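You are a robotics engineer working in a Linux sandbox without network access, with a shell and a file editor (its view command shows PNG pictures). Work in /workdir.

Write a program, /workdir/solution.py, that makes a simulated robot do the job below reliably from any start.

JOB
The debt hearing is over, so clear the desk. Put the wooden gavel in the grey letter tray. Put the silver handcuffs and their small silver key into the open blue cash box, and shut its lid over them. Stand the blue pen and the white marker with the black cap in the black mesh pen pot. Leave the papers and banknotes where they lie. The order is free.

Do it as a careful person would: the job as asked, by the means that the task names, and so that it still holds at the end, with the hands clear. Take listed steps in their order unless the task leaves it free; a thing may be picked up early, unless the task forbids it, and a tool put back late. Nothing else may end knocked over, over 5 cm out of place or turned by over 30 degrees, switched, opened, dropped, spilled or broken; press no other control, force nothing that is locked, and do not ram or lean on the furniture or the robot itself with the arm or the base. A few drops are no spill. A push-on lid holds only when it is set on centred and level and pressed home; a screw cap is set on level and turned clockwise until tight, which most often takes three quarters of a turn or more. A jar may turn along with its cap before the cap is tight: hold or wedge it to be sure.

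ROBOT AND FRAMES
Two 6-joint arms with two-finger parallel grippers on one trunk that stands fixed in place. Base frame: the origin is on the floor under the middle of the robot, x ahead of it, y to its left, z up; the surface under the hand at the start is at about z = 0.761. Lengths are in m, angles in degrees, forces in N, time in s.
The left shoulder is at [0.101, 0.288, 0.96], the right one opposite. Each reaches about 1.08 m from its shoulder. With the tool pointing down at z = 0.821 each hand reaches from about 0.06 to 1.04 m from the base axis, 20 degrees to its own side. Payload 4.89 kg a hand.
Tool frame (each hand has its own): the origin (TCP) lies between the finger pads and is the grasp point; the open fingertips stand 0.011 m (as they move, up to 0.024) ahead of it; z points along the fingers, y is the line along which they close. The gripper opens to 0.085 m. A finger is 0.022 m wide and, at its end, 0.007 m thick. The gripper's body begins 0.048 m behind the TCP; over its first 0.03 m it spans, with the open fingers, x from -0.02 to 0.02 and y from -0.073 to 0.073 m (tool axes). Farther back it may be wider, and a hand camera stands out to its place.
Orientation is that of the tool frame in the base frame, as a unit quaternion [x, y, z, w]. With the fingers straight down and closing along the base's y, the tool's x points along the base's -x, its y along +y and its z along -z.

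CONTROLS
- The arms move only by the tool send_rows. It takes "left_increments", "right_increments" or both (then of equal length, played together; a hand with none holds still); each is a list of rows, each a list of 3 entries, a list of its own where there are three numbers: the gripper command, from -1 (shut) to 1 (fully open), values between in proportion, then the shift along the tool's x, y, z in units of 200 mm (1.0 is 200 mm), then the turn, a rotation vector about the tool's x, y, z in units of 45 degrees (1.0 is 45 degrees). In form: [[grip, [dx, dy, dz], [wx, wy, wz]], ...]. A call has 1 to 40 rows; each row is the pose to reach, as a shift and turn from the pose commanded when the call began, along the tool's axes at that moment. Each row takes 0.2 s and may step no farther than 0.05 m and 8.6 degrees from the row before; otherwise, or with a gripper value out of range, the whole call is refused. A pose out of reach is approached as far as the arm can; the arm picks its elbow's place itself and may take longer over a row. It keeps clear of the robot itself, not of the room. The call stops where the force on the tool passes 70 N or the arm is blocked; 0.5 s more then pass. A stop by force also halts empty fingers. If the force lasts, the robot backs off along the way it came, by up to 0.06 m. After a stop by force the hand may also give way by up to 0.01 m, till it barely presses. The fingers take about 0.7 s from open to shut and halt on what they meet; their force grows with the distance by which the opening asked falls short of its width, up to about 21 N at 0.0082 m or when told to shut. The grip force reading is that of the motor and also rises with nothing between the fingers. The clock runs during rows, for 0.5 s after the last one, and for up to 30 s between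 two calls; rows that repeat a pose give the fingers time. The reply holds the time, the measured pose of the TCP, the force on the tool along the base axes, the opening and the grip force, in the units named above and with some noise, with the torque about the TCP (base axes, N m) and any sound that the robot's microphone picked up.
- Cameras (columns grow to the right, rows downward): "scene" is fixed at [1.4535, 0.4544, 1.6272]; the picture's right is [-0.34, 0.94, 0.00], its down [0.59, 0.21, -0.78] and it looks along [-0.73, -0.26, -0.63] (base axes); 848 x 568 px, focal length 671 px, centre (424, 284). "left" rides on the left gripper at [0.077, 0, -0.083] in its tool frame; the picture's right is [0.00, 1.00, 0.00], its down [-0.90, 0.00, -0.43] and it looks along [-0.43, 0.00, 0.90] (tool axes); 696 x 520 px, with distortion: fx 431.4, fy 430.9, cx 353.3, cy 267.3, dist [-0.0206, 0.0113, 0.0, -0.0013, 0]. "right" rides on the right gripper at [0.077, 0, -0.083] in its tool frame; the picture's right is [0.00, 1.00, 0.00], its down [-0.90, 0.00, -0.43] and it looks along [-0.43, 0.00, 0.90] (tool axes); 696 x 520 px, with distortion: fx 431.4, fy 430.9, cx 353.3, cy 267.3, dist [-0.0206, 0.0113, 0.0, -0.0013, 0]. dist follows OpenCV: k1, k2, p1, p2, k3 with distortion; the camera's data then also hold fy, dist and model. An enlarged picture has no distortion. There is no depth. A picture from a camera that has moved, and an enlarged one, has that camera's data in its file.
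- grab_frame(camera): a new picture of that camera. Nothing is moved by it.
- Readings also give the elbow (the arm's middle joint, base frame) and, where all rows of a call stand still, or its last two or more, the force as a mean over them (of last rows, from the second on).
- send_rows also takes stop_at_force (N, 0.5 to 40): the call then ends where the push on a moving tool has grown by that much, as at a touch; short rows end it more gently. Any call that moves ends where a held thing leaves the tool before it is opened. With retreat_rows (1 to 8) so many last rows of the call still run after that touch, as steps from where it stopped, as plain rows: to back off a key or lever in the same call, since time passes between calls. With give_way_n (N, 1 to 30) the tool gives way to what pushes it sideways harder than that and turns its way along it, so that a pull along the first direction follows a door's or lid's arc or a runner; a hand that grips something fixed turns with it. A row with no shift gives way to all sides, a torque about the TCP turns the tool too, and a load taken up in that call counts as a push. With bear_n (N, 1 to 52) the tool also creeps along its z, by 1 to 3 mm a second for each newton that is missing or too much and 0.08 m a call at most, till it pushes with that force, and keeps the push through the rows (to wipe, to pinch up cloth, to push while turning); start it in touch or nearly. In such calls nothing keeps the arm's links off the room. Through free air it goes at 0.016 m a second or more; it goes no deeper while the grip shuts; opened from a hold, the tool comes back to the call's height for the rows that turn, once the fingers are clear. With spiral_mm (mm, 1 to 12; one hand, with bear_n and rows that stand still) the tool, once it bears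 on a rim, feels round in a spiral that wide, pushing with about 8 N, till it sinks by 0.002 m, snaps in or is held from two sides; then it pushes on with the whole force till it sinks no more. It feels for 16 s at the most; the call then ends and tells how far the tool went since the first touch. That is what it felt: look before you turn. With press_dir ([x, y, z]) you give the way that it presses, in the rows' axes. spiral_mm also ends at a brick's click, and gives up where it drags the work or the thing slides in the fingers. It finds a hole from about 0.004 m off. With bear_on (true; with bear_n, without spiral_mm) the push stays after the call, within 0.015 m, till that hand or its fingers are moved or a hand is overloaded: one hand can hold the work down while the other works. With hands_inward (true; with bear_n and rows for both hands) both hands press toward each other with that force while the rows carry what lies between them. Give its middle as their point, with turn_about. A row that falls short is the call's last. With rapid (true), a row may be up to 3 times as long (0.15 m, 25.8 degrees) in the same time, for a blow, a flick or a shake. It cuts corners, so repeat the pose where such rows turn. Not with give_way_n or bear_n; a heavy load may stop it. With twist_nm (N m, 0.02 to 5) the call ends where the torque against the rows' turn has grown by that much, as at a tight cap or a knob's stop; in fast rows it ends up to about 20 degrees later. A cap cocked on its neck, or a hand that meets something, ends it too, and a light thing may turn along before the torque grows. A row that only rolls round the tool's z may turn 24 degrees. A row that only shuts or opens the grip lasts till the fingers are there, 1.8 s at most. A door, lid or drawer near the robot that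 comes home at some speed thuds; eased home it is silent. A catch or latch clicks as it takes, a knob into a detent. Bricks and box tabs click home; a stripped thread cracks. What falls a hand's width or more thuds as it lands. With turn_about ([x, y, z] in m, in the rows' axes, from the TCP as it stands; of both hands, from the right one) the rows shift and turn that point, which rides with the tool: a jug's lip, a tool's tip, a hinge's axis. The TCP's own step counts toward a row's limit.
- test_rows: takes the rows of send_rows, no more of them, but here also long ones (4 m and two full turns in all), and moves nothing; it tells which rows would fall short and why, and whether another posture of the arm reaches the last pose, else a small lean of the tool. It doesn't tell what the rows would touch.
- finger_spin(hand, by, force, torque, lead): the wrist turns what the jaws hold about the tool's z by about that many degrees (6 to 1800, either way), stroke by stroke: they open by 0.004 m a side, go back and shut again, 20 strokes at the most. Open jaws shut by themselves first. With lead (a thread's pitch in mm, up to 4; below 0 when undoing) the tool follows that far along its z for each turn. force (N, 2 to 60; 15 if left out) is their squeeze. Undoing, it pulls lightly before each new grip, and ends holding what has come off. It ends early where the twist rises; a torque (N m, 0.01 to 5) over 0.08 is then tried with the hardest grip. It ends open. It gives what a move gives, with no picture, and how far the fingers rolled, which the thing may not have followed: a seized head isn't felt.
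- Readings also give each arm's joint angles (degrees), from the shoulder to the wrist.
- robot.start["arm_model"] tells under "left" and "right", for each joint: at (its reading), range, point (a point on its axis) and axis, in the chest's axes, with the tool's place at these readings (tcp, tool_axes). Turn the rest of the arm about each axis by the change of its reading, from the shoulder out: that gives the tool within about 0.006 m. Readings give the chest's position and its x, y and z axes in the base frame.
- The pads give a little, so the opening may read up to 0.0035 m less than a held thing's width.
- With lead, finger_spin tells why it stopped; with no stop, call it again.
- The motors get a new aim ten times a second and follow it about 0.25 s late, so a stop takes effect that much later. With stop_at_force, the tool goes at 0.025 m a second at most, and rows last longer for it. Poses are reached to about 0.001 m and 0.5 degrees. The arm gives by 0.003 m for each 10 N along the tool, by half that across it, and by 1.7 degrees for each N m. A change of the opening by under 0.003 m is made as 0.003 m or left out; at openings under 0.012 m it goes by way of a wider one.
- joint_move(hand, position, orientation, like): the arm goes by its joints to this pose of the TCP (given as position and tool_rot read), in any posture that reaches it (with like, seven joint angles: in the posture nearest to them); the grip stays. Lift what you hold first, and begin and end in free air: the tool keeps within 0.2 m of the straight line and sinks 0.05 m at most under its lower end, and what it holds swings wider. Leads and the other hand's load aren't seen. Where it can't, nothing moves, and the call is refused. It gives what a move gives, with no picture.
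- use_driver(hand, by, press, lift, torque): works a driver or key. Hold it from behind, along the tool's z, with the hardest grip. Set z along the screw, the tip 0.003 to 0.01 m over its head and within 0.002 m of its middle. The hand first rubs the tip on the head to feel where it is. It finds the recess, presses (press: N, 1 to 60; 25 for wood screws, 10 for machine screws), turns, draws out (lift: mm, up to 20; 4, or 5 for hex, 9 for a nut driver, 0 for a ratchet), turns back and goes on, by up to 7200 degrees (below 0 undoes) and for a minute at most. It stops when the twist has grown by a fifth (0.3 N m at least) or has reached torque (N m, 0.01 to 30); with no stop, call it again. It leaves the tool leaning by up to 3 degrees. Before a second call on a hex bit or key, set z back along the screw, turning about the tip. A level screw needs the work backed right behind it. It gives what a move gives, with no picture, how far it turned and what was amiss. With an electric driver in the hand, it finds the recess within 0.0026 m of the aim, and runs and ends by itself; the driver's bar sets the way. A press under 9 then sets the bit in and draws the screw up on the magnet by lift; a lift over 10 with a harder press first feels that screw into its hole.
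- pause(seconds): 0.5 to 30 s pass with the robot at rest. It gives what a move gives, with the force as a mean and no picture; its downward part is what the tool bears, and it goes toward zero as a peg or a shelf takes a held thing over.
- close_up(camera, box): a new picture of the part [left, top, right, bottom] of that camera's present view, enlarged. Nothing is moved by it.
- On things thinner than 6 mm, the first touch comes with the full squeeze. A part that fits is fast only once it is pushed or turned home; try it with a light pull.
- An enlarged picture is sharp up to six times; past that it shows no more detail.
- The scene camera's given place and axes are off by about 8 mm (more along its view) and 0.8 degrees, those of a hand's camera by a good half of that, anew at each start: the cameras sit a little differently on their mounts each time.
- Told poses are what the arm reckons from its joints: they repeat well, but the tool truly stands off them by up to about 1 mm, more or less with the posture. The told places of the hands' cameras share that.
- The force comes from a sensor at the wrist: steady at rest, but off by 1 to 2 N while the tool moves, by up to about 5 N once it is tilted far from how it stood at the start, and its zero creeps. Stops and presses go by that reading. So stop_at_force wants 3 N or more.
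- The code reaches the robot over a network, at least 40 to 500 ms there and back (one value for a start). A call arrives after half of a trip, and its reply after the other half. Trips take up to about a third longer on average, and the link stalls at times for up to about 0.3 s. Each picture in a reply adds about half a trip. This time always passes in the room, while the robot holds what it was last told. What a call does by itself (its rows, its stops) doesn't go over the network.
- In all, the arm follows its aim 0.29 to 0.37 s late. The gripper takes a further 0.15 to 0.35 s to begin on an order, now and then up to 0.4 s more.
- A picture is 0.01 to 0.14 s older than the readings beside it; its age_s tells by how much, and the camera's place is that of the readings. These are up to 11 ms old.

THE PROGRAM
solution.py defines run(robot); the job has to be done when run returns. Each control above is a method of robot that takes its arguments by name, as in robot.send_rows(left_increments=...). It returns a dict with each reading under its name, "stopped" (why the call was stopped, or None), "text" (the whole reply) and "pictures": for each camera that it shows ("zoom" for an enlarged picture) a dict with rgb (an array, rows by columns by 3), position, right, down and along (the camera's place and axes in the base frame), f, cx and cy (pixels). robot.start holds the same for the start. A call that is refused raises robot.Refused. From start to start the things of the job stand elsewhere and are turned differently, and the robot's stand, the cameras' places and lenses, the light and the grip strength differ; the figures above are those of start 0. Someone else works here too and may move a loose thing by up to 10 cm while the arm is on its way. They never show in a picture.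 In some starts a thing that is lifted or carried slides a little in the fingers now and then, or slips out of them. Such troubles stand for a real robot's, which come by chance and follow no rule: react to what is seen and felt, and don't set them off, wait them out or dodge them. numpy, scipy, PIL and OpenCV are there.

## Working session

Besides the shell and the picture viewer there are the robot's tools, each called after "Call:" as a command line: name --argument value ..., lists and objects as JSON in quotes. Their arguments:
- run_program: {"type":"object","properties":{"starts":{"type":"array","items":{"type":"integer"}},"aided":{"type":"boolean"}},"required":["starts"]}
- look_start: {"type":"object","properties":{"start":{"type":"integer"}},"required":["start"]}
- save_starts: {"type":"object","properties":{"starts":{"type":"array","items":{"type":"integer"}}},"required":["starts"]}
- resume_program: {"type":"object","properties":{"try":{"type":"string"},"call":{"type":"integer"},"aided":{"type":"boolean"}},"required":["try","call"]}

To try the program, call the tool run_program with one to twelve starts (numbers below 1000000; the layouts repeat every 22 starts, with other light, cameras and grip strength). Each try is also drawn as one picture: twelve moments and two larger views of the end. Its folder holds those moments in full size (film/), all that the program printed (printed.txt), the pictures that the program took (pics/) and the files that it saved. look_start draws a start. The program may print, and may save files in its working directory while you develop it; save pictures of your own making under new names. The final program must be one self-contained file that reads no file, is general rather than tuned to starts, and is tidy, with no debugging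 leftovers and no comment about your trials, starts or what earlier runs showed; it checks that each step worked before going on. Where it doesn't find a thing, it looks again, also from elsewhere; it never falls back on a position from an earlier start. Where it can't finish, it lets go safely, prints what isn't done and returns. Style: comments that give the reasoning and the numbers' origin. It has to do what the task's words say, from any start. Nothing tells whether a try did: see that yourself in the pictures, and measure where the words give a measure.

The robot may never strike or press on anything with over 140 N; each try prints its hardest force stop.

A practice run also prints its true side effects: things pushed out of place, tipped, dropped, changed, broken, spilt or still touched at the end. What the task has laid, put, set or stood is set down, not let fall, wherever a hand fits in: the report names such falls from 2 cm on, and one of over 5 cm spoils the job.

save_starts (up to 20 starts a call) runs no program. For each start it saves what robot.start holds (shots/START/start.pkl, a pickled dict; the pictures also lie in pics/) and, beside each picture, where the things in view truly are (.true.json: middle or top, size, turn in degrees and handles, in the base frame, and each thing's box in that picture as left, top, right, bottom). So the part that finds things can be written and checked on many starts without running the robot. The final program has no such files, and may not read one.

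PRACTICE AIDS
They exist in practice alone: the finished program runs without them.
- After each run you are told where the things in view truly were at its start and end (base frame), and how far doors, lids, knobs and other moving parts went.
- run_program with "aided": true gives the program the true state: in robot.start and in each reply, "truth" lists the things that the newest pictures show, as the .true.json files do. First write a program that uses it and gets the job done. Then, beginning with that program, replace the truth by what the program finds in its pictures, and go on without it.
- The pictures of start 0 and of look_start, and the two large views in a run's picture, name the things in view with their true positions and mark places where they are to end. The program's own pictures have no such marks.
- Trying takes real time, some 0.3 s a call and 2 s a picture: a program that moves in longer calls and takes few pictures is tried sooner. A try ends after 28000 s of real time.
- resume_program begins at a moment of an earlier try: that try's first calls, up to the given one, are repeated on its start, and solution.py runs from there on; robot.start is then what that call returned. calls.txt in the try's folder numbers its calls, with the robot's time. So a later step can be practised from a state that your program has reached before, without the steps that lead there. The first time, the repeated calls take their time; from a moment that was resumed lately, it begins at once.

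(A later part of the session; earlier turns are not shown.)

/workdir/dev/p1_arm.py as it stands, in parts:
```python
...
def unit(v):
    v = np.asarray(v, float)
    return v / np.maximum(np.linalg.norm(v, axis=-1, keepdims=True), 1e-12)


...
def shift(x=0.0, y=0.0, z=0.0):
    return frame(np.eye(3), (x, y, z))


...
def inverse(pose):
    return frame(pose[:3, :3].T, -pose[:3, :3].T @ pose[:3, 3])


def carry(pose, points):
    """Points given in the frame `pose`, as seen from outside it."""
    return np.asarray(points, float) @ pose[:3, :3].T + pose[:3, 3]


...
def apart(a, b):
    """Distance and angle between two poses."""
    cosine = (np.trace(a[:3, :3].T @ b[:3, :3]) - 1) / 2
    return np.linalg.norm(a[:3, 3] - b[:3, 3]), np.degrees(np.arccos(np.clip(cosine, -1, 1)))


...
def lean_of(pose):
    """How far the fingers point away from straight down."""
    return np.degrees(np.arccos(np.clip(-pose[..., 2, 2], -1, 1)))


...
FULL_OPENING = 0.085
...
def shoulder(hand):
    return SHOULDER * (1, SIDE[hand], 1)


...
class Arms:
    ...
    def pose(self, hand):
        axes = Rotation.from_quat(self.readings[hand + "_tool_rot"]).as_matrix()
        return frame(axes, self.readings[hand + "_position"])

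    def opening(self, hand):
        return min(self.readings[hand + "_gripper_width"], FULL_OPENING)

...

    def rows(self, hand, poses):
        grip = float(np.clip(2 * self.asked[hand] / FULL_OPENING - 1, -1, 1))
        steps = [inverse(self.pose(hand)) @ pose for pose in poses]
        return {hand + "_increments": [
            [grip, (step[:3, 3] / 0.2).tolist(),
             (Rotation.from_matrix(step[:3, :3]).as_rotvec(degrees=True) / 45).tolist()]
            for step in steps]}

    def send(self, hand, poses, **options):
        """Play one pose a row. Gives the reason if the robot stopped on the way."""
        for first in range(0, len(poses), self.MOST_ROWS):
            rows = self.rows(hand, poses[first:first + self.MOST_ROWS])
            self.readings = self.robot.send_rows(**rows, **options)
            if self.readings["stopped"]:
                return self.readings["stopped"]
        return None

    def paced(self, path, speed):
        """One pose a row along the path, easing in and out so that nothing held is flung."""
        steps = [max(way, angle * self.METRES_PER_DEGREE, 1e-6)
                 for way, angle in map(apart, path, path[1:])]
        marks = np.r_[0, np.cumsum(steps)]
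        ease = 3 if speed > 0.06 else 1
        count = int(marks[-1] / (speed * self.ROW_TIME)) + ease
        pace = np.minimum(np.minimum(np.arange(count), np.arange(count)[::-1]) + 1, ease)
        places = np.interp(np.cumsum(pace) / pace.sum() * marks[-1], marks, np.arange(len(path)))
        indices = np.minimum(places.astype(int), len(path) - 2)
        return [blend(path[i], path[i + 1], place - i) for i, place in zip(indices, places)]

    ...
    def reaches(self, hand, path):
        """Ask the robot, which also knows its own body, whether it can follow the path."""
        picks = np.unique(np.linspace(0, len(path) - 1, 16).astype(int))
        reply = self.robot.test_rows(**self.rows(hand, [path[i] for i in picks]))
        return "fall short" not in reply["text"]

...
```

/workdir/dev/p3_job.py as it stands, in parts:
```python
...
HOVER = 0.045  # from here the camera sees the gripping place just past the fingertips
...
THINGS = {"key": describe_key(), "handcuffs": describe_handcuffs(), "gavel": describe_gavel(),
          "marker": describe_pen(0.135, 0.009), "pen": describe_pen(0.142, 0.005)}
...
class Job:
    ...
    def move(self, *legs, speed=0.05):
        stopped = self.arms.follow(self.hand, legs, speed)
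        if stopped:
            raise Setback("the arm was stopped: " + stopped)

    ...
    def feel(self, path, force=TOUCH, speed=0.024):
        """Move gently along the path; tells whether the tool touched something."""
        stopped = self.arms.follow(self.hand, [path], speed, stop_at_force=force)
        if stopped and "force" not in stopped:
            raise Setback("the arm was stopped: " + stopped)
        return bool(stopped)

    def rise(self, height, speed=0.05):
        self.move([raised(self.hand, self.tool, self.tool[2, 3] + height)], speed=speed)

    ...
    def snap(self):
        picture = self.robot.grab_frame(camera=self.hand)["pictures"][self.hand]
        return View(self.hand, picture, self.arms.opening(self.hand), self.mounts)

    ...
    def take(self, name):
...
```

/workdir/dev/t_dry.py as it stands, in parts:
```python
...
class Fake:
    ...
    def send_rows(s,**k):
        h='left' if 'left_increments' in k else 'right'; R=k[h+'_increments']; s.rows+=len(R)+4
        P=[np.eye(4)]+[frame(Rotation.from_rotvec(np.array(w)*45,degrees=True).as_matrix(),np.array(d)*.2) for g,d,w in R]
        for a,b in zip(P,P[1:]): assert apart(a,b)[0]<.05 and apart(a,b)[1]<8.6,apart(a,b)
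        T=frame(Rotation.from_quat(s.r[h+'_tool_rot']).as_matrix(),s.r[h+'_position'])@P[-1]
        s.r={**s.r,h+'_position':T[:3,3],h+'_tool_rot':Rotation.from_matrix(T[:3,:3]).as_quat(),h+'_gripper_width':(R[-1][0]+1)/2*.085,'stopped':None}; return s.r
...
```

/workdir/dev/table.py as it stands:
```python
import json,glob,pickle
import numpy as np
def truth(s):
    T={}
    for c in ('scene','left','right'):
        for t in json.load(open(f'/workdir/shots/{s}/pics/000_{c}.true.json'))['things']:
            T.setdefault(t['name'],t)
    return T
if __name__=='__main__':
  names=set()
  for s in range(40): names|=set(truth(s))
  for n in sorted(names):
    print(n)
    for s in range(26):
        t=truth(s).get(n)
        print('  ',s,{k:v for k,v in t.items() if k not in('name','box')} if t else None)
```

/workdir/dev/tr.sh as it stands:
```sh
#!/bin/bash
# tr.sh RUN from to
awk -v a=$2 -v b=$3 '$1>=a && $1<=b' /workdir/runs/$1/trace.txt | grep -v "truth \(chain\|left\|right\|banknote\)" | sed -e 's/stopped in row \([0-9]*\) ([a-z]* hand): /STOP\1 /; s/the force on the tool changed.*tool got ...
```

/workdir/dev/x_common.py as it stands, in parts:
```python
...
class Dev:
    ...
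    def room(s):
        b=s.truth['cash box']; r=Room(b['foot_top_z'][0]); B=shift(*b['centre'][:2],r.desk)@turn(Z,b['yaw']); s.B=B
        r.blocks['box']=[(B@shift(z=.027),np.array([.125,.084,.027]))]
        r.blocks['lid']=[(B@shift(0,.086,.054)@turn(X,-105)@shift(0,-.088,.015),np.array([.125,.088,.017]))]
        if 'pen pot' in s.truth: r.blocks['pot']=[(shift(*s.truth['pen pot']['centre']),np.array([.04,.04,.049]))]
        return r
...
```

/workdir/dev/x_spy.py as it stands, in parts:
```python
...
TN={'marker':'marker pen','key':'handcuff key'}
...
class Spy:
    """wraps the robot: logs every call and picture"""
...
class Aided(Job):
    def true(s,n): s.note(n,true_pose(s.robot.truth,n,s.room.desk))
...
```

Call:
run_program --starts '[110,111,112,115,118,123,128,130]' --aided true

```text
start 110: the program ran to its end; ended at 432 s after 291 calls; force stops 0; side effects: none; picture: runs/012_start110/film.png
truly, at the start (base frame, m): gavel middle [1.002, 0.091, 0.777], turned -110.0 degrees; tray top [0.517, -0.279, 0.757], turned -65.0 degrees; handcuffs middle [0.886, 0.166, 0.758], turned -87.0 degrees; cash box middle [0.452, 0.425, 0.78], turned 22.0 degrees; handcuff key middle [0.383, 0.26, 0.755], turned 111.0 degrees; cash box lid middle [0.404, 0.545, 0.887], turned to 105.0 degrees (shut 0.0, open 105.0); pen middle [0.803, -0.243, 0.758], turned -2.0 degrees; pen pot middle [0.647, -0.028, 0.802], turned -139.0 degrees; marker pen middle [0.803, -0.182, 0.762], turned 13.0 degrees
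truly, at the end (base frame, m): gavel middle [0.518, -0.281, 0.781], turned 176.0 degrees; tray top [0.517, -0.279, 0.757], turned -65.0 degrees; cash box middle [0.452, 0.425, 0.78], turned 22.0 degrees; cash box lid middle [0.453, 0.423, 0.83], turned to -0.0 degrees (shut 0.0, open 105.0); pen middle [0.634, -0.017, 0.816], turned 139.0 degrees; pen pot middle [0.636, -0.024, 0.802], turned -136.0 degrees; marker pen middle [0.624, -0.03, 0.82], turned 139.0 degrees; letter tray middle [0.517, -0.279, 0.786], turned -65.0 degrees; signed letter middle [0.837, 0.015, 0.754], its own corners [[0.785, 0.133, 0.754], [0.709, 0.007, 0.753], [0.888, -0.102, 0.753], [0.965, 0.024, 0.754]], 100% lying open; binder clip middle [0.964, -0.203, 0.762], turned 23.0 degrees; contract sheet middle [0.924, 0.133, 0.753], its own corners [[0.794, 0.26, 0.753], [0.761, 0.052, 0.753], [1.055, 0.006, 0.753], [1.087, 0.213, 0.753]], 100% lying open
truly, parts that move: cash box lid turns from 0 (shut) to 105 (open) degrees: 105 at the start, -0 to 105 on the way, -0 at the end; chain link turns from 0 (shut) to 100 (open) degrees: 2.7 at the start, 2.7 to 2.7 on the way, 2.7 at the end; chain link turns from 0 (shut) to 100 (open) degrees: -2 at the start, -2 to -2 on the way, -2 at the end; chain swivel turns from 0 (shut) to 180 (open) degrees: -5.5 at the start, -288.1 to -5.5 on the way, -288.1 at the end; chain link turns from 0 (shut) to 100 (open) degrees: 1.8 at the start, 1.8 to 1.8 on the way, 1.8 at the end; right cuff turns from 0 (shut) to 180 (open) degrees: -1 at the start, -47 to 48.2 on the way, -47 at the end; left cuff bow turns from 0 (shut) to 110 (open) degrees: 0 at the start, 0 to 0 on the way, 0 at the end; chain swivel turns from 0 (shut) to 100 (open) degrees: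 2.2 at the start, -76.8 to 60.5 on the way, -76.8 at the end
97 put handcuffs the arm was stopped: stopped in row 19 (left hand): the held thing left the tool; the comm
108 take handcuffs neither hand can get at the handcuffs
119 take handcuffs neither hand can get at the handcuffs
213 put marker the arm was stopped: stopped in row 12 (right hand): the held thing left the tool; the com
235 take marker the fingers stand 0.0000 m apart, not on the marker
250 take marker moved

start 111: the program ran to its end; ended at 567 s after 312 calls; force stops 0; side effects: none; picture: runs/012_start111/film.png
truly, at the start (base frame, m): gavel middle [0.993, 0.017, 0.79], turned -111.0 degrees; tray top [0.523, -0.51, 0.77], turned -111.0 degrees; handcuffs middle [0.879, 0.094, 0.771], turned -88.0 degrees; cash box middle [0.508, 0.51, 0.792], turned -86.0 degrees; handcuff key middle [0.575, 0.015, 0.768], turned -61.0 degrees; cash box lid middle [0.637, 0.52, 0.9], turned to 105.0 degrees (shut 0.0, open 105.0); pen middle [0.776, -0.243, 0.771], turned -69.0 degrees; pen pot middle [0.512, -0.09, 0.815], turned 104.0 degrees; marker pen middle [0.909, -0.201, 0.775], turned 0.0 degrees
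truly, at the end (base frame, m): gavel middle [0.522, -0.509, 0.794], turned -49.0 degrees; tray top [0.523, -0.51, 0.77], turned -111.0 degrees; handcuffs middle [0.861, 0.011, 0.775], turned -82.0 degrees; cash box middle [0.508, 0.51, 0.793], turned -86.0 degrees; cash box lid middle [0.505, 0.51, 0.842], turned to -0.0 degrees (shut 0.0, open 105.0); pen middle [0.523, -0.09, 0.829], turned -51.0 degrees; pen pot middle [0.512, -0.09, 0.815], turned 104.0 degrees; marker pen middle [0.495, -0.088, 0.836], turned -20.0 degrees
truly, parts that move: cash box lid turns from 0 (shut) to 105 (open) degrees: 105 at the start, -0 to 105 on the way, -0 at the end; chain link turns from 0 (shut) to 100 (open) degrees: 2.7 at the start, 2.7 to 2.7 on the way, 2.7 at the end; chain link turns from 0 (shut) to 100 (open) degrees: -2 at the start, -2 to -2 on the way, -2 at the end; left cuff bow turns from 0 (shut) to 110 (open) degrees: 0 at the start, 0 to 0 on the way, -0 at the end; chain swivel turns from 0 (shut) to 180 (open) degrees: -5.5 at the start, -141.2 to -5.5 on the way, -136.7 at the end; chain link turns from 0 (shut) to 100 (open) degrees: 1.8 at the start, 1.8 to 1.9 on the way, 1.9 at the end; right cuff bow turns from 0 (shut) to 110 (open) degrees: 0 at the start, 0 to 0 on the way, -0 at the end; right cuff turns from 0 (shut) to 180 (open) degrees: -1 at the start, -1 to 90.5 on the way, 34.7 at the end
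93 put handcuffs the arm was stopped: stopped in row 8 (left hand): the held thing left the tool; the comma
113 take handcuffs the fingers stand 0.0000 m apart, not on the handcuffs
133 take handcuffs the fingers stand 0.0000 m apart, not on the handcuffs
176 take gavel there is no clear way for the arm

start 112: the program ran to its end; ended at 324 s after 209 calls; force stops 0; side effects: gavel is still touched; cuff key was dropped, not set down; handcuff key was let fall 10 cm into its place; picture: runs/012_start112/film.png
truly, at the start (base frame, m): gavel middle [0.958, 0.049, 0.788], turned -115.0 degrees; tray top [0.355, -0.27, 0.767], turned -172.0 degrees; handcuffs middle [0.849, 0.133, 0.768], turned -92.0 degrees; cash box middle [0.571, 0.358, 0.79], turned 82.0 degrees; cash box lid middle [0.442, 0.376, 0.898], turned to 105.0 degrees (shut 0.0, open 105.0); pen middle [0.727, -0.254, 0.768], turned 171.0 degrees; pen pot middle [0.336, -0.021, 0.812], turned 0.0 degrees; marker pen middle [0.76, -0.174, 0.773], turned -170.0 degrees; letter tray middle [0.355, -0.27, 0.796], turned -172.0 degrees
truly, at the end (base frame, m): gavel middle [0.958, 0.049, 0.833], turned -115.0 degrees; tray top [0.355, -0.27, 0.767], turned -172.0 degrees; cash box middle [0.571, 0.356, 0.79], turned 82.0 degrees; cash box lid middle [0.573, 0.356, 0.84], turned to -0.0 degrees (shut 0.0, open 105.0); pen middle [0.727, -0.254, 0.768], turned 171.0 degrees; pen pot middle [0.336, -0.021, 0.812], turned 0.0 degrees; marker pen middle [0.76, -0.174, 0.773], turned -170.0 degrees; policy sheet middle [1.041, 0.08, 0.764], its own corners [[0.904, -0.04, 0.764], [1.108, -0.089, 0.764], [1.177, 0.2, 0.764], [0.973, 0.249, 0.764]], 100% lying open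; contract sheet middle [0.884, 0.097, 0.764], its own corners [[0.765, 0.235, 0.764], [0.715, 0.031, 0.764], [1.003, -0.041, 0.764], [1.054, 0.163, 0.764]], 100% lying open; banknote middle [0.96, 0.222, 0.764], its own corners [[0.964, 0.307, 0.764], [0.896, 0.166, 0.764], [0.956, 0.138, 0.764], [1.023, 0.278, 0.764]], 100% lying open; banknote middle [0.913, 0.204, 0.765], its own corners [[0.866, 0.274, 0.764], [0.895, 0.121, 0.764], [0.96, 0.133, 0.765], [0.931, 0.286, 0.764]], 100% lying open; banknote middle [0.92, 0.208, 0.764], its own corners [[0.877, 0.282, 0.764], [0.897, 0.127, 0.764], [0.962, 0.135, 0.765], [0.943, 0.29, 0.764]], 100% lying open; banknote middle [0.888, 0.202, 0.764], its own corners [[0.84, 0.272, 0.764], [0.871, 0.119, 0.764], [0.935, 0.132, 0.766], [0.905, 0.285, 0.764]], 100% lying open; banknote middle [0.888, 0.206, 0.765], its own corners [[0.856, 0.285, 0.764], [0.854, 0.129, 0.764], [0.92, 0.128, 0.766], [0.922, 0.284, 0.765]], 100% lying open; banknote middle [0.879, 0.208, 0.765], its own corners [[0.855, 0.289, 0.764], [0.837, 0.134, 0.764], [0.902, 0.126, 0.766], [0.921, 0.281, 0.765]], 100% lying open; banknote middle [0.865, 0.204, 0.765], its own corners [[0.842, 0.285, 0.764], [0.822, 0.13, 0.764], [0.888, 0.122, 0.766], [0.907, 0.277, 0.766]], 100% lying open
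truly, parts that move: cash box lid turns from 0 (shut) to 105 (open) degrees: 105 at the start, -0 to 105 on the way, -0 at the end; chain swivel turns from 0 (shut) to 180 (open) degrees: -5.5 at the start, -19.6 to -5.5 on the way, -19.6 at the end; chain link turns from 0 (shut) to 100 (open) degrees: 2.7 at the start, 2.7 to 5.3 on the way, 5.3 at the end; chain link turns from 0 (shut) to 100 (open) degrees: -2 at the start, -2 to -2 on the way, -2 at the end; chain link turns from 0 (shut) to 100 (open) degrees: 1.8 at the start, 1.8 to 1.9 on the way, 1.9 at the end; left cuff bow turns from 0 (shut) to 110 (open) degrees: 0 at the start, 0 to 0 on the way, 0 at the end; chain swivel turns from 0 (shut) to 100 (open) degrees: 2.2 at the start, 2.2 to 2.2 on the way, 2.2 at the end; right cuff turns from 0 (shut) to 180 (open) degrees: -1 at the start, -1 to 253.8 on the way, 253.6 at the end
58 put key the arm was stopped: stopped in row 16 (left hand): the held thing left the tool; the comm
83 put key the arm was stopped: stopped in row 12 (left hand): the held thing left the tool; the comm
100 take key the fingers did not come down on the desk beside the key
180 take gavel there is no clear way for the arm
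207 put gavel there is no clear way for the arm

start 115: the program ran to its end; ended at 482 s after 322 calls; force stops 0; side effects: none; picture: runs/012_start115/film.png
truly, at the start (base frame, m): gavel middle [0.956, 0.015, 0.794], turned -108.0 degrees; tray top [0.485, -0.366, 0.774], turned -33.0 degrees; handcuffs middle [0.839, 0.086, 0.775], turned -85.0 degrees; cash box middle [0.542, 0.39, 0.796], turned 98.0 degrees; handcuff key middle [0.356, 0.054, 0.772], turned 100.0 degrees; cash box lid middle [0.413, 0.372, 0.904], turned to 105.0 degrees (shut 0.0, open 105.0); pen middle [0.796, -0.322, 0.775], turned -23.0 degrees; pen pot middle [0.464, 0.169, 0.819], turned 16.0 degrees; marker pen middle [0.748, -0.22, 0.779], turned -22.0 degrees; letter tray middle [0.485, -0.366, 0.802], turned -33.0 degrees
truly, at the end (base frame, m): gavel middle [0.488, -0.368, 0.798], turned -150.0 degrees; tray top [0.485, -0.366, 0.774], turned -33.0 degrees; cash box middle [0.542, 0.39, 0.796], turned 98.0 degrees; cash box lid middle [0.544, 0.39, 0.846], turned to -0.0 degrees (shut 0.0, open 105.0); pen middle [0.463, 0.182, 0.833], turned 33.0 degrees; pen pot middle [0.463, 0.169, 0.819], turned 16.0 degrees; marker pen middle [0.455, 0.156, 0.839], turned 46.0 degrees
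truly, parts that move: cash box lid turns from 0 (shut) to 105 (open) degrees: 105 at the start, -0 to 105 on the way, -0 at the end; chain swivel turns from 0 (shut) to 180 (open) degrees: -5.5 at the start, -5.5 to 7.9 on the way, 7.9 at the end; left cuff bow turns from 0 (shut) to 110 (open) degrees: 0 at the start, 0 to 0 on the way, 0 at the end; chain link turns from 0 (shut) to 100 (open) degrees: 2.7 at the start, 2.7 to 100 on the way, 100 at the end; left release lever slides from 0 (shut) to 3 (open) mm: -0 at the start, -0 to -0 on the way, -0 at the end; chain link turns from 0 (shut) to 100 (open) degrees: 1.8 at the start, 1.8 to 1.9 on the way, 1.9 at the end; chain link turns from 0 (shut) to 100 (open) degrees: -2 at the start, -2 to -2 on the way, -2 at the end; right cuff bow turns from 0 (shut) to 110 (open) degrees: 0 at the start, 0 to 0 on the way, 0 at the end
192 put marker the arm was stopped: stopped in row 24 (left hand): the held thing left the tool; the comm
256 put pen the arm was stopped: stopped in row 33 (right hand): the held thing left the tool; the com
282 put pen the arm was stopped: stopped in row 10 (left hand): the held thing left the tool; the comm

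start 118: the program ran to its end; ended at 278 s after 192 calls; force stops 0; side effects: gavel is still touched; picture: runs/012_start118/film.png
truly, at the start (base frame, m): gavel middle [0.989, -0.19, 0.78], turned -117.0 degrees; tray top [0.435, -0.401, 0.76], turned 30.0 degrees; handcuffs middle [0.885, -0.101, 0.761], turned -95.0 degrees; cash box middle [0.639, 0.16, 0.782], turned 75.0 degrees; handcuff key middle [0.667, -0.129, 0.758], turned 137.0 degrees; cash box lid middle [0.513, 0.194, 0.89], turned to 105.0 degrees (shut 0.0, open 105.0); pen middle [0.84, -0.523, 0.761], turned -3.0 degrees; pen pot middle [0.434, -0.08, 0.805], turned 36.0 degrees; marker pen middle [0.755, -0.434, 0.765], turned 5.0 degrees; letter tray middle [0.435, -0.401, 0.788], turned 30.0 degrees
truly, at the end (base frame, m): gavel middle [0.989, -0.19, 0.824], turned -117.0 degrees; tray top [0.435, -0.401, 0.76], turned 30.0 degrees; handcuffs middle [0.877, -0.123, 0.761], turned -82.0 degrees; cash box middle [0.639, 0.16, 0.782], turned 75.0 degrees; cash box lid middle [0.641, 0.16, 0.832], turned to -0.0 degrees (shut 0.0, open 105.0); pen middle [0.84, -0.523, 0.761], turned -3.0 degrees; pen pot middle [0.434, -0.08, 0.805], turned 36.0 degrees; policy sheet middle [1.073, -0.163, 0.756], its own corners [[0.931, -0.276, 0.756], [1.132, -0.335, 0.756], [1.216, -0.05, 0.756], [1.014, 0.009, 0.756]], 100% lying open; contract sheet middle [0.918, -0.138, 0.756], its own corners [[0.806, 0.005, 0.756], [0.745, -0.196, 0.756], [1.03, -0.282, 0.756], [1.09, -0.081, 0.756]], 100% lying open; banknote middle [0.999, -0.017, 0.756], its own corners [[1.008, 0.067, 0.756], [0.933, -0.07, 0.756], [0.991, -0.101, 0.757], [1.066, 0.036, 0.756]], 100% lying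 open; banknote middle [0.952, -0.033, 0.757], its own corners [[0.908, 0.039, 0.756], [0.93, -0.115, 0.757], [0.995, -0.106, 0.758], [0.974, 0.049, 0.757]], 100% lying open; banknote middle [0.958, -0.029, 0.757], its own corners [[0.92, 0.046, 0.756], [0.932, -0.109, 0.756], [0.997, -0.104, 0.758], [0.985, 0.051, 0.757]], 100% lying open; left cuff bow middle [0.894, -0.12, 0.761], turned to -0.0 degrees (shut 0.0, open 110.0); banknote middle [0.926, -0.034, 0.757], its own corners [[0.882, 0.038, 0.756], [0.905, -0.116, 0.756], [0.97, -0.106, 0.758], [0.948, 0.048, 0.757]], 100% lying open; banknote middle [0.927, -0.03, 0.757], its own corners [[0.899, 0.05, 0.756], [0.889, -0.105, 0.756], [0.955, -0.109, 0.759], [0.965, 0.046, 0.757]], 100% lying open; banknote middle [0.918, -0.028, 0.757], its own corners [[0.898, 0.055, 0.756], [0.872, -0.099, 0.756], [0.937, -0.11, 0.758], [0.963, 0.044, 0.757]], 100% lying open
truly, parts that move: cash box lid turns from 0 (shut) to 105 (open) degrees: 105 at the start, -0 to 105 on the way, -0 at the end; chain link turns from 0 (shut) to 100 (open) degrees: 2.7 at the start, 2.7 to 2.7 on the way, 2.7 at the end; chain swivel turns from 0 (shut) to 180 (open) degrees: -5.5 at the start, -5.6 to -5.5 on the way, -5.6 at the end; chain link turns from 0 (shut) to 100 (open) degrees: -2 at the start, -2 to -2 on the way, -2 at the end; chain link turns from 0 (shut) to 100 (open) degrees: 1.8 at the start, 1.8 to 1.9 on the way, 1.9 at the end; right release lever slides from 0 (shut) to 3 (open) mm: -0 at the start, -0 to -0 on the way, -0 at the end; chain swivel turns from 0 (shut) to 100 (open) degrees: 2.2 at the start, 2.2 to 2.2 on the way, 2.2 at the end; left cuff bow turns from 0 (shut) to 110 (open) degrees: 0 at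 the start, 0 to 0 on the way, -0 at the end
88 take handcuffs the arm was stopped: stopped in row 5 (right hand): the held thing left the tool; the comm
108 take handcuffs the fingers stand 0.0000 m apart, not on the handcuffs
128 take handcuffs the fingers stand 0.0000 m apart, not on the handcuffs
190 put gavel there is no clear way for the arm

start 123: the program ran to its end; ended at 406 s after 263 calls; force stops 0; side effects: banknote was pushed out of place; picture: runs/012_start123/film.png
truly, at the start (base frame, m): gavel middle [1.036, 0.076, 0.782], turned -111.0 degrees; tray top [0.589, -0.4, 0.762], turned 173.0 degrees; handcuffs middle [0.923, 0.153, 0.763], turned -89.0 degrees; cash box middle [0.509, 0.575, 0.785], turned 45.0 degrees; handcuff key middle [0.509, 0.034, 0.76], turned 57.0 degrees; cash box lid middle [0.416, 0.667, 0.892], turned to 105.0 degrees (shut 0.0, open 105.0); pen middle [0.856, -0.251, 0.763], turned -27.0 degrees; pen pot middle [0.625, 0.254, 0.807], turned 22.0 degrees; marker pen middle [0.813, -0.168, 0.767], turned -15.0 degrees
truly, at the end (base frame, m): gavel middle [0.589, -0.399, 0.786], turned -125.0 degrees; tray top [0.589, -0.4, 0.762], turned 173.0 degrees; cash box middle [0.509, 0.575, 0.785], turned 45.0 degrees; cash box lid middle [0.51, 0.574, 0.835], turned to -0.0 degrees (shut 0.0, open 105.0); pen middle [0.619, 0.268, 0.822], turned -140.0 degrees; pen pot middle [0.623, 0.256, 0.807], turned 23.0 degrees; marker pen middle [0.616, 0.241, 0.828], turned 58.0 degrees
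truly, parts that move: cash box lid turns from 0 (shut) to 105 (open) degrees: 105 at the start, -0 to 105 on the way, -0 at the end; chain link turns from 0 (shut) to 100 (open) degrees: 2.7 at the start, 2.7 to 2.9 on the way, 2.9 at the end; chain link turns from 0 (shut) to 100 (open) degrees: -2 at the start, -2 to -1.1 on the way, -1.1 at the end; chain link turns from 0 (shut) to 100 (open) degrees: 1.8 at the start, 1.8 to 1.8 on the way, 1.8 at the end; left cuff bow turns from 0 (shut) to 110 (open) degrees: 0 at the start, 0 to 0 on the way, -0 at the end; right cuff turns from 0 (shut) to 180 (open) degrees: -1 at the start, -12.1 to 142.3 on the way, 18.4 at the end; chain swivel turns from 0 (shut) to 100 (open) degrees: 2.2 at the start, -41.1 to 38 on the way, -41.1 at the end; right release lever slides from 0 (shut) to 3 (open) mm: -0 at the start, -0 to -0 on the way, -0 at the end
89 take handcuffs the arm was stopped: stopped in row 5 (left hand): the held thing left the tool; the comma

start 128: the program ran to its end; ended at 336 s after 240 calls; force stops 0; side effects: handcuffs was dropped, not set down; cuff key was dropped, not set down; handcuffs was let fall 8 cm into its place; handcuff key was let fall 8 cm into its place; picture: runs/012_start128/film.png
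truly, at the start (base frame, m): gavel middle [0.931, -0.126, 0.787], turned -115.0 degrees; tray top [0.413, -0.572, 0.767], turned 31.0 degrees; handcuffs middle [0.823, -0.042, 0.768], turned -92.0 degrees; cash box middle [0.418, 0.227, 0.79], turned -167.0 degrees; handcuff key middle [0.487, -0.242, 0.765], turned -167.0 degrees; cash box lid middle [0.447, 0.101, 0.897], turned to 105.0 degrees (shut 0.0, open 105.0); pen middle [0.755, -0.385, 0.768], turned -175.0 degrees; pen pot middle [0.454, -0.127, 0.812], turned -143.0 degrees; marker pen middle [0.86, -0.324, 0.772], turned 164.0 degrees
truly, at the end (base frame, m): gavel middle [0.931, -0.126, 0.787], turned -115.0 degrees; tray top [0.413, -0.572, 0.767], turned 31.0 degrees; handcuffs middle [0.769, -0.063, 0.767], turned 2.0 degrees; cash box middle [0.418, 0.227, 0.79], turned -167.0 degrees; cash box lid middle [0.417, 0.23, 0.84], turned to -0.0 degrees (shut 0.0, open 105.0); pen middle [0.755, -0.385, 0.768], turned -175.0 degrees; pen pot middle [0.454, -0.127, 0.812], turned -143.0 degrees; marker pen middle [0.86, -0.324, 0.772], turned 164.0 degrees
truly, parts that move: cash box lid turns from 0 (shut) to 105 (open) degrees: 105 at the start, -0 to 105 on the way, -0 at the end; chain link turns from 0 (shut) to 100 (open) degrees: -2 at the start, -2.1 to -2 on the way, -2.1 at the end; chain link turns from 0 (shut) to 100 (open) degrees: 1.8 at the start, 1.8 to 1.9 on the way, 1.9 at the end; chain link turns from 0 (shut) to 100 (open) degrees: 2.7 at the start, 2.7 to 2.7 on the way, 2.7 at the end; chain swivel turns from 0 (shut) to 100 (open) degrees: 2.2 at the start, 2.2 to 2.2 on the way, 2.2 at the end; right release lever slides from 0 (shut) to 3 (open) mm: -0 at the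 start, -0 to -0 on the way, -0 at the end; chain swivel turns from 0 (shut) to 180 (open) degrees: -5.5 at the start, -5.6 to -5.5 on the way, -5.6 at the end; right cuff turns from 0 (shut) to 180 (open) degrees: -1 at the start, -1 to 251.5 on the way, 245.5 at the end
59 put key the arm was stopped: stopped in row 6 (left hand): the held thing left the tool; the comma
119 put handcuffs the arm was stopped: stopped in row 14 (left hand): the held thing left the tool; the comm
140 take handcuffs the fingers stand 0.0000 m apart, not on the handcuffs
160 take handcuffs the fingers stand 0.0000 m apart, not on the handcuffs
196 take gavel there is no clear way for the arm
201 take gavel there is no clear way for the arm
206 take gavel there is no clear way for the arm
211 take marker there is no clear way for the arm
216 take marker there is no clear way for the arm
221 take marker there is no clear way for the arm
226 take pen there is no clear way for the arm
231 take pen there is no clear way for the arm
236 take pen there is no clear way for the arm

start 130: the program ran to its end; ended at 414 s after 247 calls; force stops 0; side effects: none; picture: runs/012_start130/film.png
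truly, at the start (base frame, m): gavel middle [0.955, 0.026, 0.782], turned -109.0 degrees; tray top [0.467, -0.289, 0.762], turned -90.0 degrees; handcuffs middle [0.839, 0.099, 0.762], turned -86.0 degrees; cash box middle [0.344, 0.337, 0.784], turned -172.0 degrees; handcuff key middle [0.544, 0.077, 0.759], turned -120.0 degrees; cash box lid middle [0.362, 0.208, 0.892], turned to 105.0 degrees (shut 0.0, open 105.0); pen middle [0.798, -0.345, 0.763], turned 6.0 degrees; pen pot middle [0.429, 0.042, 0.807], turned 35.0 degrees; marker pen middle [0.77, -0.219, 0.767], turned 27.0 degrees
truly, at the end (base frame, m): gavel middle [0.955, 0.026, 0.782], turned -109.0 degrees; tray top [0.467, -0.289, 0.762], turned -90.0 degrees; handcuffs middle [0.839, 0.099, 0.762], turned -86.0 degrees; cash box middle [0.344, 0.337, 0.784], turned -172.0 degrees; handcuff key middle [0.392, 0.364, 0.763], turned 7.0 degrees; cash box lid middle [0.362, 0.208, 0.892], turned to 105.0 degrees (shut 0.0, open 105.0); pen middle [0.438, 0.053, 0.821], turned 172.0 degrees; pen pot middle [0.432, 0.044, 0.807], turned 36.0 degrees; marker pen middle [0.443, 0.036, 0.825], turned -11.0 degrees; letter tray middle [0.467, -0.289, 0.79], turned -90.0 degrees; signed letter middle [0.807, -0.033, 0.758], its own corners [[0.765, 0.089, 0.758], [0.678, -0.031, 0.758], [0.848, -0.154, 0.758], [0.935, -0.034, 0.759]], 100% lying open; chain link middle [0.811, 0.002, 0.762], turned to 1.8 degrees (shut 0.0, open 100.0); chain link middle [0.806, 0.024, 0.761], turned to -2.0 degrees (shut 0.0, open 100.0)
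truly, parts that move: cash box lid turns from 0 (shut) to 105 (open) degrees: 105 at the start, 105 to 105 on the way, 105 at the end; chain swivel turns from 0 (shut) to 180 (open) degrees: -5.5 at the start, -5.5 to -5.5 on the way, -5.5 at the end; chain link turns from 0 (shut) to 100 (open) degrees: 2.7 at the start, 2.7 to 2.7 on the way, 2.7 at the end; left cuff bow turns from 0 (shut) to 110 (open) degrees: 0 at the start, 0 to 0 on the way, 0 at the end; chain link turns from 0 (shut) to 100 (open) degrees: -2 at the start, -2 to -2 on the way, -2 at the end; left release lever slides from 0 (shut) to 3 (open) mm: -0 at the start, -0 to -0 on the way, -0 at the end; chain link turns from 0 (shut) to 100 (open) degrees: 1.8 at the start, 1.8 to 1.8 on the way, 1.8 at the end; right cuff bow turns from 0 (shut) to 110 (open) degrees: 0 at the start, 0 to 0 on the way, 0 at the end
72 take handcuffs there is no clear way for the arm
77 take handcuffs there is no clear way for the arm
81 take handcuffs there is no clear way for the arm
93 lid there is no clear way for the arm
105 lid there is no clear way for the arm
117 lid there is no clear way for the arm
130 take gavel there is no clear way for the arm
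143 take gavel there is no clear way for the arm
156 take gavel there is no clear way for the arm
206 take pen there is no clear way for the arm
```

```bash
cd /workdir/dev
for s in 110 111 112 115 118 123 128; do echo == $s; grep -B4 "STOP\|left the tool" ../runs/012_start$s/trace.txt >/dev/null; ./tr.sh 012_start$s 0 999 | grep " [lr] t[0-9]" | grep -B2 "left the tool" | sed 's/the held thing left the tool/LEFT/; s/ F \[[^]]*\]//' | awk '{ORS=($0 ~ /LEFT/)?"\n":" | "; if ($1!="--") print}' | sed 's/take //g; s/put //g; s/handcuffs/hc/g' ; done; ./tr.sh 012_start128 59 92 | grep "key \[\|LAND"; grep -h TEST ../runs/012_*/trace.txt | cut -c1-330 | awk 'NR%14==1' | head -6
```

```text
== 110
93 hc l t133 [0.4016 0.3875 0.9858] w 0.0025    | 96 hc l t134 [0.4033 0.389 0.9862] w 0.0025    | 97 hc l t138 [0.4134 0.393 0.9054] w 0.0 6 STOP19 LEFT 
209 marker r t313 [0.6364 -0.0159 0.9956] w 0.0199    | 212 marker r t315 [0.6366 -0.0161 0.9965] w 0.0199    | 213 marker r t318 [0.6383 -0.0177 0.9412] w 0.0 3 STOP12 LEFT 
== 111
88 hc l t154 [0.8427 0.0204 0.7919] w 0.0071    | 89 hc l t156 [0.8424 0.0207 0.8366] w 0.0068    | 93 hc l t162 [0.8271 0.0288 1.0005] w 0.0  STOP8 LEFT 
== 112
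53 key l t82 [0.3537 0.2281 0.79] w 0.0032    | 54 key l t84 [0.3533 0.2284 0.8348] w 0.0032    | 58 key l t90 [0.5407 0.1678 0.9143] w 0.0  STOP16 LEFT thud
78 key l t116 [0.5297 0.1685 0.7897] w 0.0036    | 79 key l t118 [0.5296 0.1688 0.8345] w 0.0036    | 83 key l t123 [0.5751 0.2959 0.8954] w 0.0  STOP12 LEFT 
== 115
187 marker l t282 [0.7079 -0.2033 0.7958] w 0.0167    | 188 marker l t284 [0.7078 -0.2034 0.8411] w 0.0167    | 192 marker l t291 [0.5507 0.0979 1.0078] w 0.0  STOP24 LEFT thud
251 pen r t377 [0.839 -0.3399 0.7966] w 0.0093    | 252 pen r t379 [0.8394 -0.34 0.8416] w 0.0093    | 256 pen r t388 [0.5317 0.1802 1.0156] w 0.0  STOP33 LEFT thud
277 pen l t421 [0.7138 0.2978 0.7958] w 0.0093    | 278 pen l t423 [0.7137 0.2984 0.8405] w 0.0093    | 282 pen l t427 [0.6623 0.1618 0.909] w 0.0  STOP10 LEFT 
== 118
86 hc r t126 [0.8402 -0.1692 0.7808] w 0.022    | 87 hc r t128 [0.8399 -0.1689 0.7822] w 0.0068    | 88 hc r t129 [0.8395 -0.1687 0.8267] w 0.0  STOP5 LEFT 
== 123
87 hc l t120 [0.8848 0.0767 0.7854] w 0.022    | 88 hc l t122 [0.8847 0.0768 0.7862] w 0.0023    | 89 hc l t124 [0.8844 0.0769 0.8308] w 0.0  STOP5 LEFT 
== 128
54 key l t78 [0.4968 -0.2395 0.8353] w 0.0035    | 58 key l t88 [0.4252 0.2444 1.0081] w 0.0035    | 59 key l t90 [0.4224 0.2436 0.8731] w 0.0  STOP6 LEFT 
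114 hc l t164 [0.782 -0.113 0.7899] w 0.0086    | 115 hc l t165 [0.782 -0.1126 0.8342] w 0.0086    | 119 hc l t171 [0.7546 -0.0055 1.0138] w 0.0004  STOP14 LEFT thud
59 put key   truth handcuff key [0.388 0.247 0.769] -178.0 2 
80 take key   truth handcuff key [0.387 0.247 0.815] -179.0 2 
84 put key   truth handcuff key [0.413 0.246 0.848] 162.0 2 
88 put key   truth handcuff key [0.413 0.248 0.781] 162.0 2 
89 put key   truth handcuff key [0.413 0.247 0.769] 162.0 1 
89 put key LANDED key True -0.0032
167 take gavel TEST left hand would fall short: row 16 (row 16: joint 3 at its end (1 is at the shoulder); short by 0.074 m and 315.0 degrees; another posture of the arm reaches the last pose)
184 put gavel TEST right hand would fall short: row 14, 15, 16 (row 14: joint 6 at its end (1 is at the shoulder); short by 0.018 m and 94.0 degrees; another posture of the arm reaches the last pose)
231 take pen TEST left hand would fall short: row 12 (row 12: joint 6 at its end (1 is at the shoulder); short by 0.032 m and 221.0 degrees; another posture of the arm reaches the last pose)
```

```bash
cd /workdir/dev && python3 - <<'EOF'
s=open('p1_arm.py').read()
a=s.index('    def rows('); b=s.index('    def paced(')
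s=s[:a]+'''    def rows(self, hand, poses):
        grip = float(np.clip(2 * self.asked[hand] / FULL_OPENING - 1, -1, 1))
        rows, before = [], np.zeros(3)
        for step in inverse(self.pose(hand)) @ np.array(poses):
            vector = Rotation.from_matrix(step[:3, :3]).as_rotvec(degrees=True)
            if np.linalg.norm(vector - before) > 180:  # past a half turn, keep counting the same way
                vector -= 360 * unit(vector)
            rows.append([grip, (step[:3, 3] / 0.2).tolist(), (vector / 45).tolist()])
            before = vector
        return {hand + "_increments": rows}

    def send(self, hand, poses, **options):
        """Play one pose a row. Gives the reason if the robot stopped on the way."""
        while len(poses):
            count = len(list(itertools.takewhile(lambda pose: apart(poses[0], pose)[1] < 150,
                                                 poses[:self.MOST_ROWS])))
            self.readings = self.robot.send_rows(**self.rows(hand, poses[:count]), **options)
            if self.readings["stopped"]:
                return self.readings["stopped"]
            poses = poses[count:]
        return None

'''+s[b:]
s=s.replace("len(path) - 1, 16)","len(path) - 1, 24)")
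open('p1_arm.py','w').write(s)
EOF
cat > x6.py <<'EOF'
def run(robot):
    r=Spy(robot); j=Aided(r); j.room.desk=r.truth['cash box']['foot_top_z'][0]; a=j.arms
    for n in ('cash box','letter tray','pen pot',*THINGS): j.true(n)
    j.sight=lambda n:None
    for n in ('key','marker','pen','gavel','handcuffs'):
      try:
        r.tag=n; g=j.take(n); h=j.hand; T0=j.tool; out=[]
        if n=='handcuffs': j.rise(.09)
        T=j.tool; inw=unit((shoulder(h)-T[:3,3])*(1,1,0))
        for i in range(9):
            r.close_up(camera=h,box=[193,220,513,460]); j.snap(); t=r.truth[TN.get(n,n)]
            out.append('%.4f%s'%(a.opening(h),'' if n=='handcuffs' else (carry(inverse(j.tool),t['centre'])[::2]*1000).round().astype(int)))
            j.move([shift(*(inw*.02+Z*.04))@T],[T],speed=.14)
        j.feel([shift(z=-HOVER+.001)@T0])
      except Setback as e: out.append(str(e)[20:80])
      print(n,round(lean_of(j.tool)),*out); out=[]; a.grip(j.hand,.035); j.load=None; j.rise(.06)
EOF
cat p1_arm.py p2a_view.py p2b_find.py p3_job.py x_spy.py x6.py > ../solution.py
```

```text
(no output)
```

Call:
run_program --starts '[115,128]' --aided true

```text
start 115: the program ran to its end; ended at 203 s after 159 calls; force stops 0; side effects: cuff key was dropped, not set down; handcuff key was let fall 6 cm into its place; picture: runs/013_start115/film.png
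truly, at the start (base frame, m): gavel middle [0.956, 0.015, 0.794], turned -108.0 degrees; tray top [0.485, -0.366, 0.774], turned -33.0 degrees; handcuffs middle [0.839, 0.086, 0.775], turned -85.0 degrees; cash box middle [0.542, 0.39, 0.796], turned 98.0 degrees; handcuff key middle [0.356, 0.054, 0.772], turned 100.0 degrees; cash box lid middle [0.413, 0.372, 0.904], turned to 105.0 degrees (shut 0.0, open 105.0); pen middle [0.796, -0.322, 0.775], turned -23.0 degrees; pen pot middle [0.464, 0.169, 0.819], turned 16.0 degrees; marker pen middle [0.748, -0.22, 0.779], turned -22.0 degrees; letter tray middle [0.485, -0.366, 0.802], turned -33.0 degrees
truly, at the end (base frame, m): gavel middle [0.957, 0.014, 0.794], turned -108.0 degrees; tray top [0.485, -0.366, 0.774], turned -33.0 degrees; handcuffs middle [0.785, 0.058, 0.774], turned 98.0 degrees; cash box middle [0.542, 0.39, 0.796], turned 98.0 degrees; handcuff key middle [0.334, 0.082, 0.772], turned 99.0 degrees; cash box lid middle [0.413, 0.372, 0.904], turned to 105.0 degrees (shut 0.0, open 105.0); pen middle [0.797, -0.305, 0.775], turned -21.0 degrees; pen pot middle [0.464, 0.169, 0.819], turned 16.0 degrees; marker pen middle [0.747, -0.221, 0.779], turned -22.0 degrees; right cuff middle [0.811, 0.051, 0.779], turned to 18.5 degrees (shut 0.0, open 180.0); right release lever middle [0.798, 0.07, 0.781], slid to -0.0 (shut 0.0, open 0.003); right cuff bow middle [0.84, 0.045, 0.774], turned to 0.0 degrees (shut 0.0, open 110.0); left cuff bow middle [0.802, 0.06, 0.773], turned to -0.0 degrees (shut 0.0, open 110.0); chain swivel middle [0.809, 0.089, 0.778], turned to -41.9 degrees (shut 0.0, open 100.0); left release lever middle [0.761, 0.058, 0.774], slid to -0.0 (shut 0.0, open 0.003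); chain link middle [0.798, 0.102, 0.777], turned to 30.6 degrees (shut 0.0, open 100.0)
truly, parts that move: cash box lid turns from 0 (shut) to 105 (open) degrees: 105 at the start, 105 to 105 on the way, 105 at the end; chain swivel turns from 0 (shut) to 100 (open) degrees: 2.2 at the start, -53.2 to 2.2 on the way, -41.9 at the end; chain link turns from 0 (shut) to 100 (open) degrees: 1.8 at the start, 1.8 to 1.9 on the way, 1.9 at the end; chain link turns from 0 (shut) to 100 (open) degrees: -2 at the start, -2 to -2 on the way, -2 at the end; right cuff bow turns from 0 (shut) to 110 (open) degrees: 0 at the start, 0 to 0 on the way, 0 at the end; right cuff turns from 0 (shut) to 180 (open) degrees: -1 at the start, -5.4 to 72.1 on the way, 18.5 at the end; chain link turns from 0 (shut) to 100 (open) degrees: 1.8 at the start, 1.8 to 30.6 on the way, 30.6 at the end; left cuff bow turns from 0 (shut) to 110 (open) degrees: 0 at the start, 0 to 0 on the way, -0 at the end
key 24 0.0037[ 0 27]  stopped in row 8 (left hand): the held thing left the tool;
marker 28 0.0167[-31  35] 0.0167[-31  35] 0.0167[-31  36] 0.0167[-31  36] 0.0167[-32  35] 0.0167[-31  35] 0.0167[-31  35] 0.0167[-31  35] 0.0167[-30  37]
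pen 28 0.0093[32 41]  stopped in row 8 (right hand): the held thing left the tool
gavel 30 0.0136[-72   9] 0.0136[-71   8] 0.0136[-72   9] 0.0136[-72   9] 0.0136[-72   8] 0.0136[-72   9] 0.0136[-72   9] 0.0136[-72   9] 0.0136[-72   9]
handcuffs 25 0.0025 0.0025 0.0025 0.0025 0.0025 0.0025 0.0025 0.0025 0.0025

start 128: the program ran to its end; ended at 187 s after 139 calls; force stops 0; side effects: handcuffs on the floor; cuff key was dropped, not set down; handcuff key was let fall 6 cm into its place; picture: runs/013_start128/film.png
truly, at the start (base frame, m): gavel middle [0.931, -0.126, 0.787], turned -115.0 degrees; tray top [0.413, -0.572, 0.767], turned 31.0 degrees; handcuffs middle [0.823, -0.042, 0.768], turned -92.0 degrees; cash box middle [0.418, 0.227, 0.79], turned -167.0 degrees; handcuff key middle [0.487, -0.242, 0.765], turned -167.0 degrees; cash box lid middle [0.447, 0.101, 0.897], turned to 105.0 degrees (shut 0.0, open 105.0); pen middle [0.755, -0.385, 0.768], turned -175.0 degrees; pen pot middle [0.454, -0.127, 0.812], turned -143.0 degrees; marker pen middle [0.86, -0.324, 0.772], turned 164.0 degrees
truly, at the end (base frame, m): gavel middle [0.932, -0.126, 0.787], turned -114.0 degrees; tray top [0.413, -0.572, 0.767], turned 31.0 degrees; handcuffs middle [1.404, -1.477, 0.01], turned 139.0 degrees; cash box middle [0.418, 0.227, 0.79], turned -167.0 degrees; handcuff key middle [0.453, -0.229, 0.765], turned 159.0 degrees; cash box lid middle [0.447, 0.101, 0.897], turned to 105.0 degrees (shut 0.0, open 105.0); pen middle [0.677, -0.328, 0.769], turned -178.0 degrees; pen pot middle [0.454, -0.127, 0.812], turned -143.0 degrees; marker pen middle [0.857, -0.322, 0.773], turned 163.0 degrees; signed letter middle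 [0.738, -0.19, 0.764], its own corners [[0.711, -0.064, 0.764], [0.611, -0.173, 0.764], [0.765, -0.315, 0.764], [0.866, -0.207, 0.764]], 100% lying open; contract sheet middle [0.857, -0.078, 0.764], its own corners [[0.737, 0.058, 0.764], [0.688, -0.146, 0.764], [0.977, -0.215, 0.764], [1.025, -0.011, 0.764]], 100% lying open; banknote middle [0.824, 0.034, 0.765], its own corners [[0.807, 0.117, 0.764], [0.777, -0.036, 0.764], [0.842, -0.049, 0.766], [0.872, 0.104, 0.766]], 100% lying open; banknote middle [0.838, 0.029, 0.765], its own corners [[0.815, 0.111, 0.764], [0.796, -0.044, 0.764], [0.861, -0.052, 0.766], [0.881, 0.102, 0.766]], 100% lying open; banknote middle [0.838, 0.035, 0.766], its own corners [[0.835, 0.119, 0.765], [0.779, -0.027, 0.765], [0.841, -0.05, 0.766], [0.897, 0.096, 0.765]], 100% lying open; banknote middle [0.845, 0.037, 0.766], its own corners [[0.86, 0.12, 0.764], [0.776, -0.01, 0.764], [0.831, -0.046, 0.766], [0.915, 0.085, 0.764]], 100% lying open; banknote middle [0.852, 0.033, 0.765], its own corners [[0.829, 0.114, 0.764], [0.81, -0.041, 0.764], [0.876, -0.049, 0.766], [0.894, 0.106, 0.765]], 100% lying open
truly, parts that move: cash box lid turns from 0 (shut) to 105 (open) degrees: 105 at the start, 105 to 105 on the way, 105 at the end; chain link turns from 0 (shut) to 100 (open) degrees: 1.8 at the start, 1.8 to 2 on the way, 2 at the end; chain link turns from 0 (shut) to 100 (open) degrees: -2 at the start, -2.1 to -2 on the way, -2.1 at the end; chain link turns from 0 (shut) to 100 (open) degrees: 2.7 at the start, 2.7 to 2.8 on the way, 2.7 at the end; chain swivel turns from 0 (shut) to 180 (open) degrees: -5.5 at the start, -5.5 to 9.4 on the way, 7.5 at the end; right cuff turns from 0 (shut) to 180 (open) degrees: -1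 at the start, -1 to 100.7 on the way, 94.6 at the end; right cuff bow turns from 0 (shut) to 110 (open) degrees: 0 at the start, 0 to 0 on the way, -0 at the end; left cuff bow turns from 0 (shut) to 110 (open) degrees: -0 at the start, -0 to -0 on the way, -0 at the end
key 24 0.0035[-1 27] 0.0035[-2 26] 0.0035[-1 26]  stopped in row 8 (left hand): the held thing left the tool;
marker 28 0.0199[-30  36] 0.0199[-29  38] 0.0199[-29  38] 0.0199[-28  37]  stopped in row 4 (right hand): the held thing left the tool
pen 28 
gavel 28 0.0137[-68 -11] 0.0137[-68 -11] 0.0137[-68 -11] 0.0137[-68 -11] 0.0137[-69 -10] 0.0137[-68 -10] 0.0137[-69 -10] 0.0137[-68 -10] 0.0137[-68 -10]
handcuffs 0 0.0086 0.0082 0.0082 0.0082 0.0082 0.0082 0.0082 0.0082 0.0082
```

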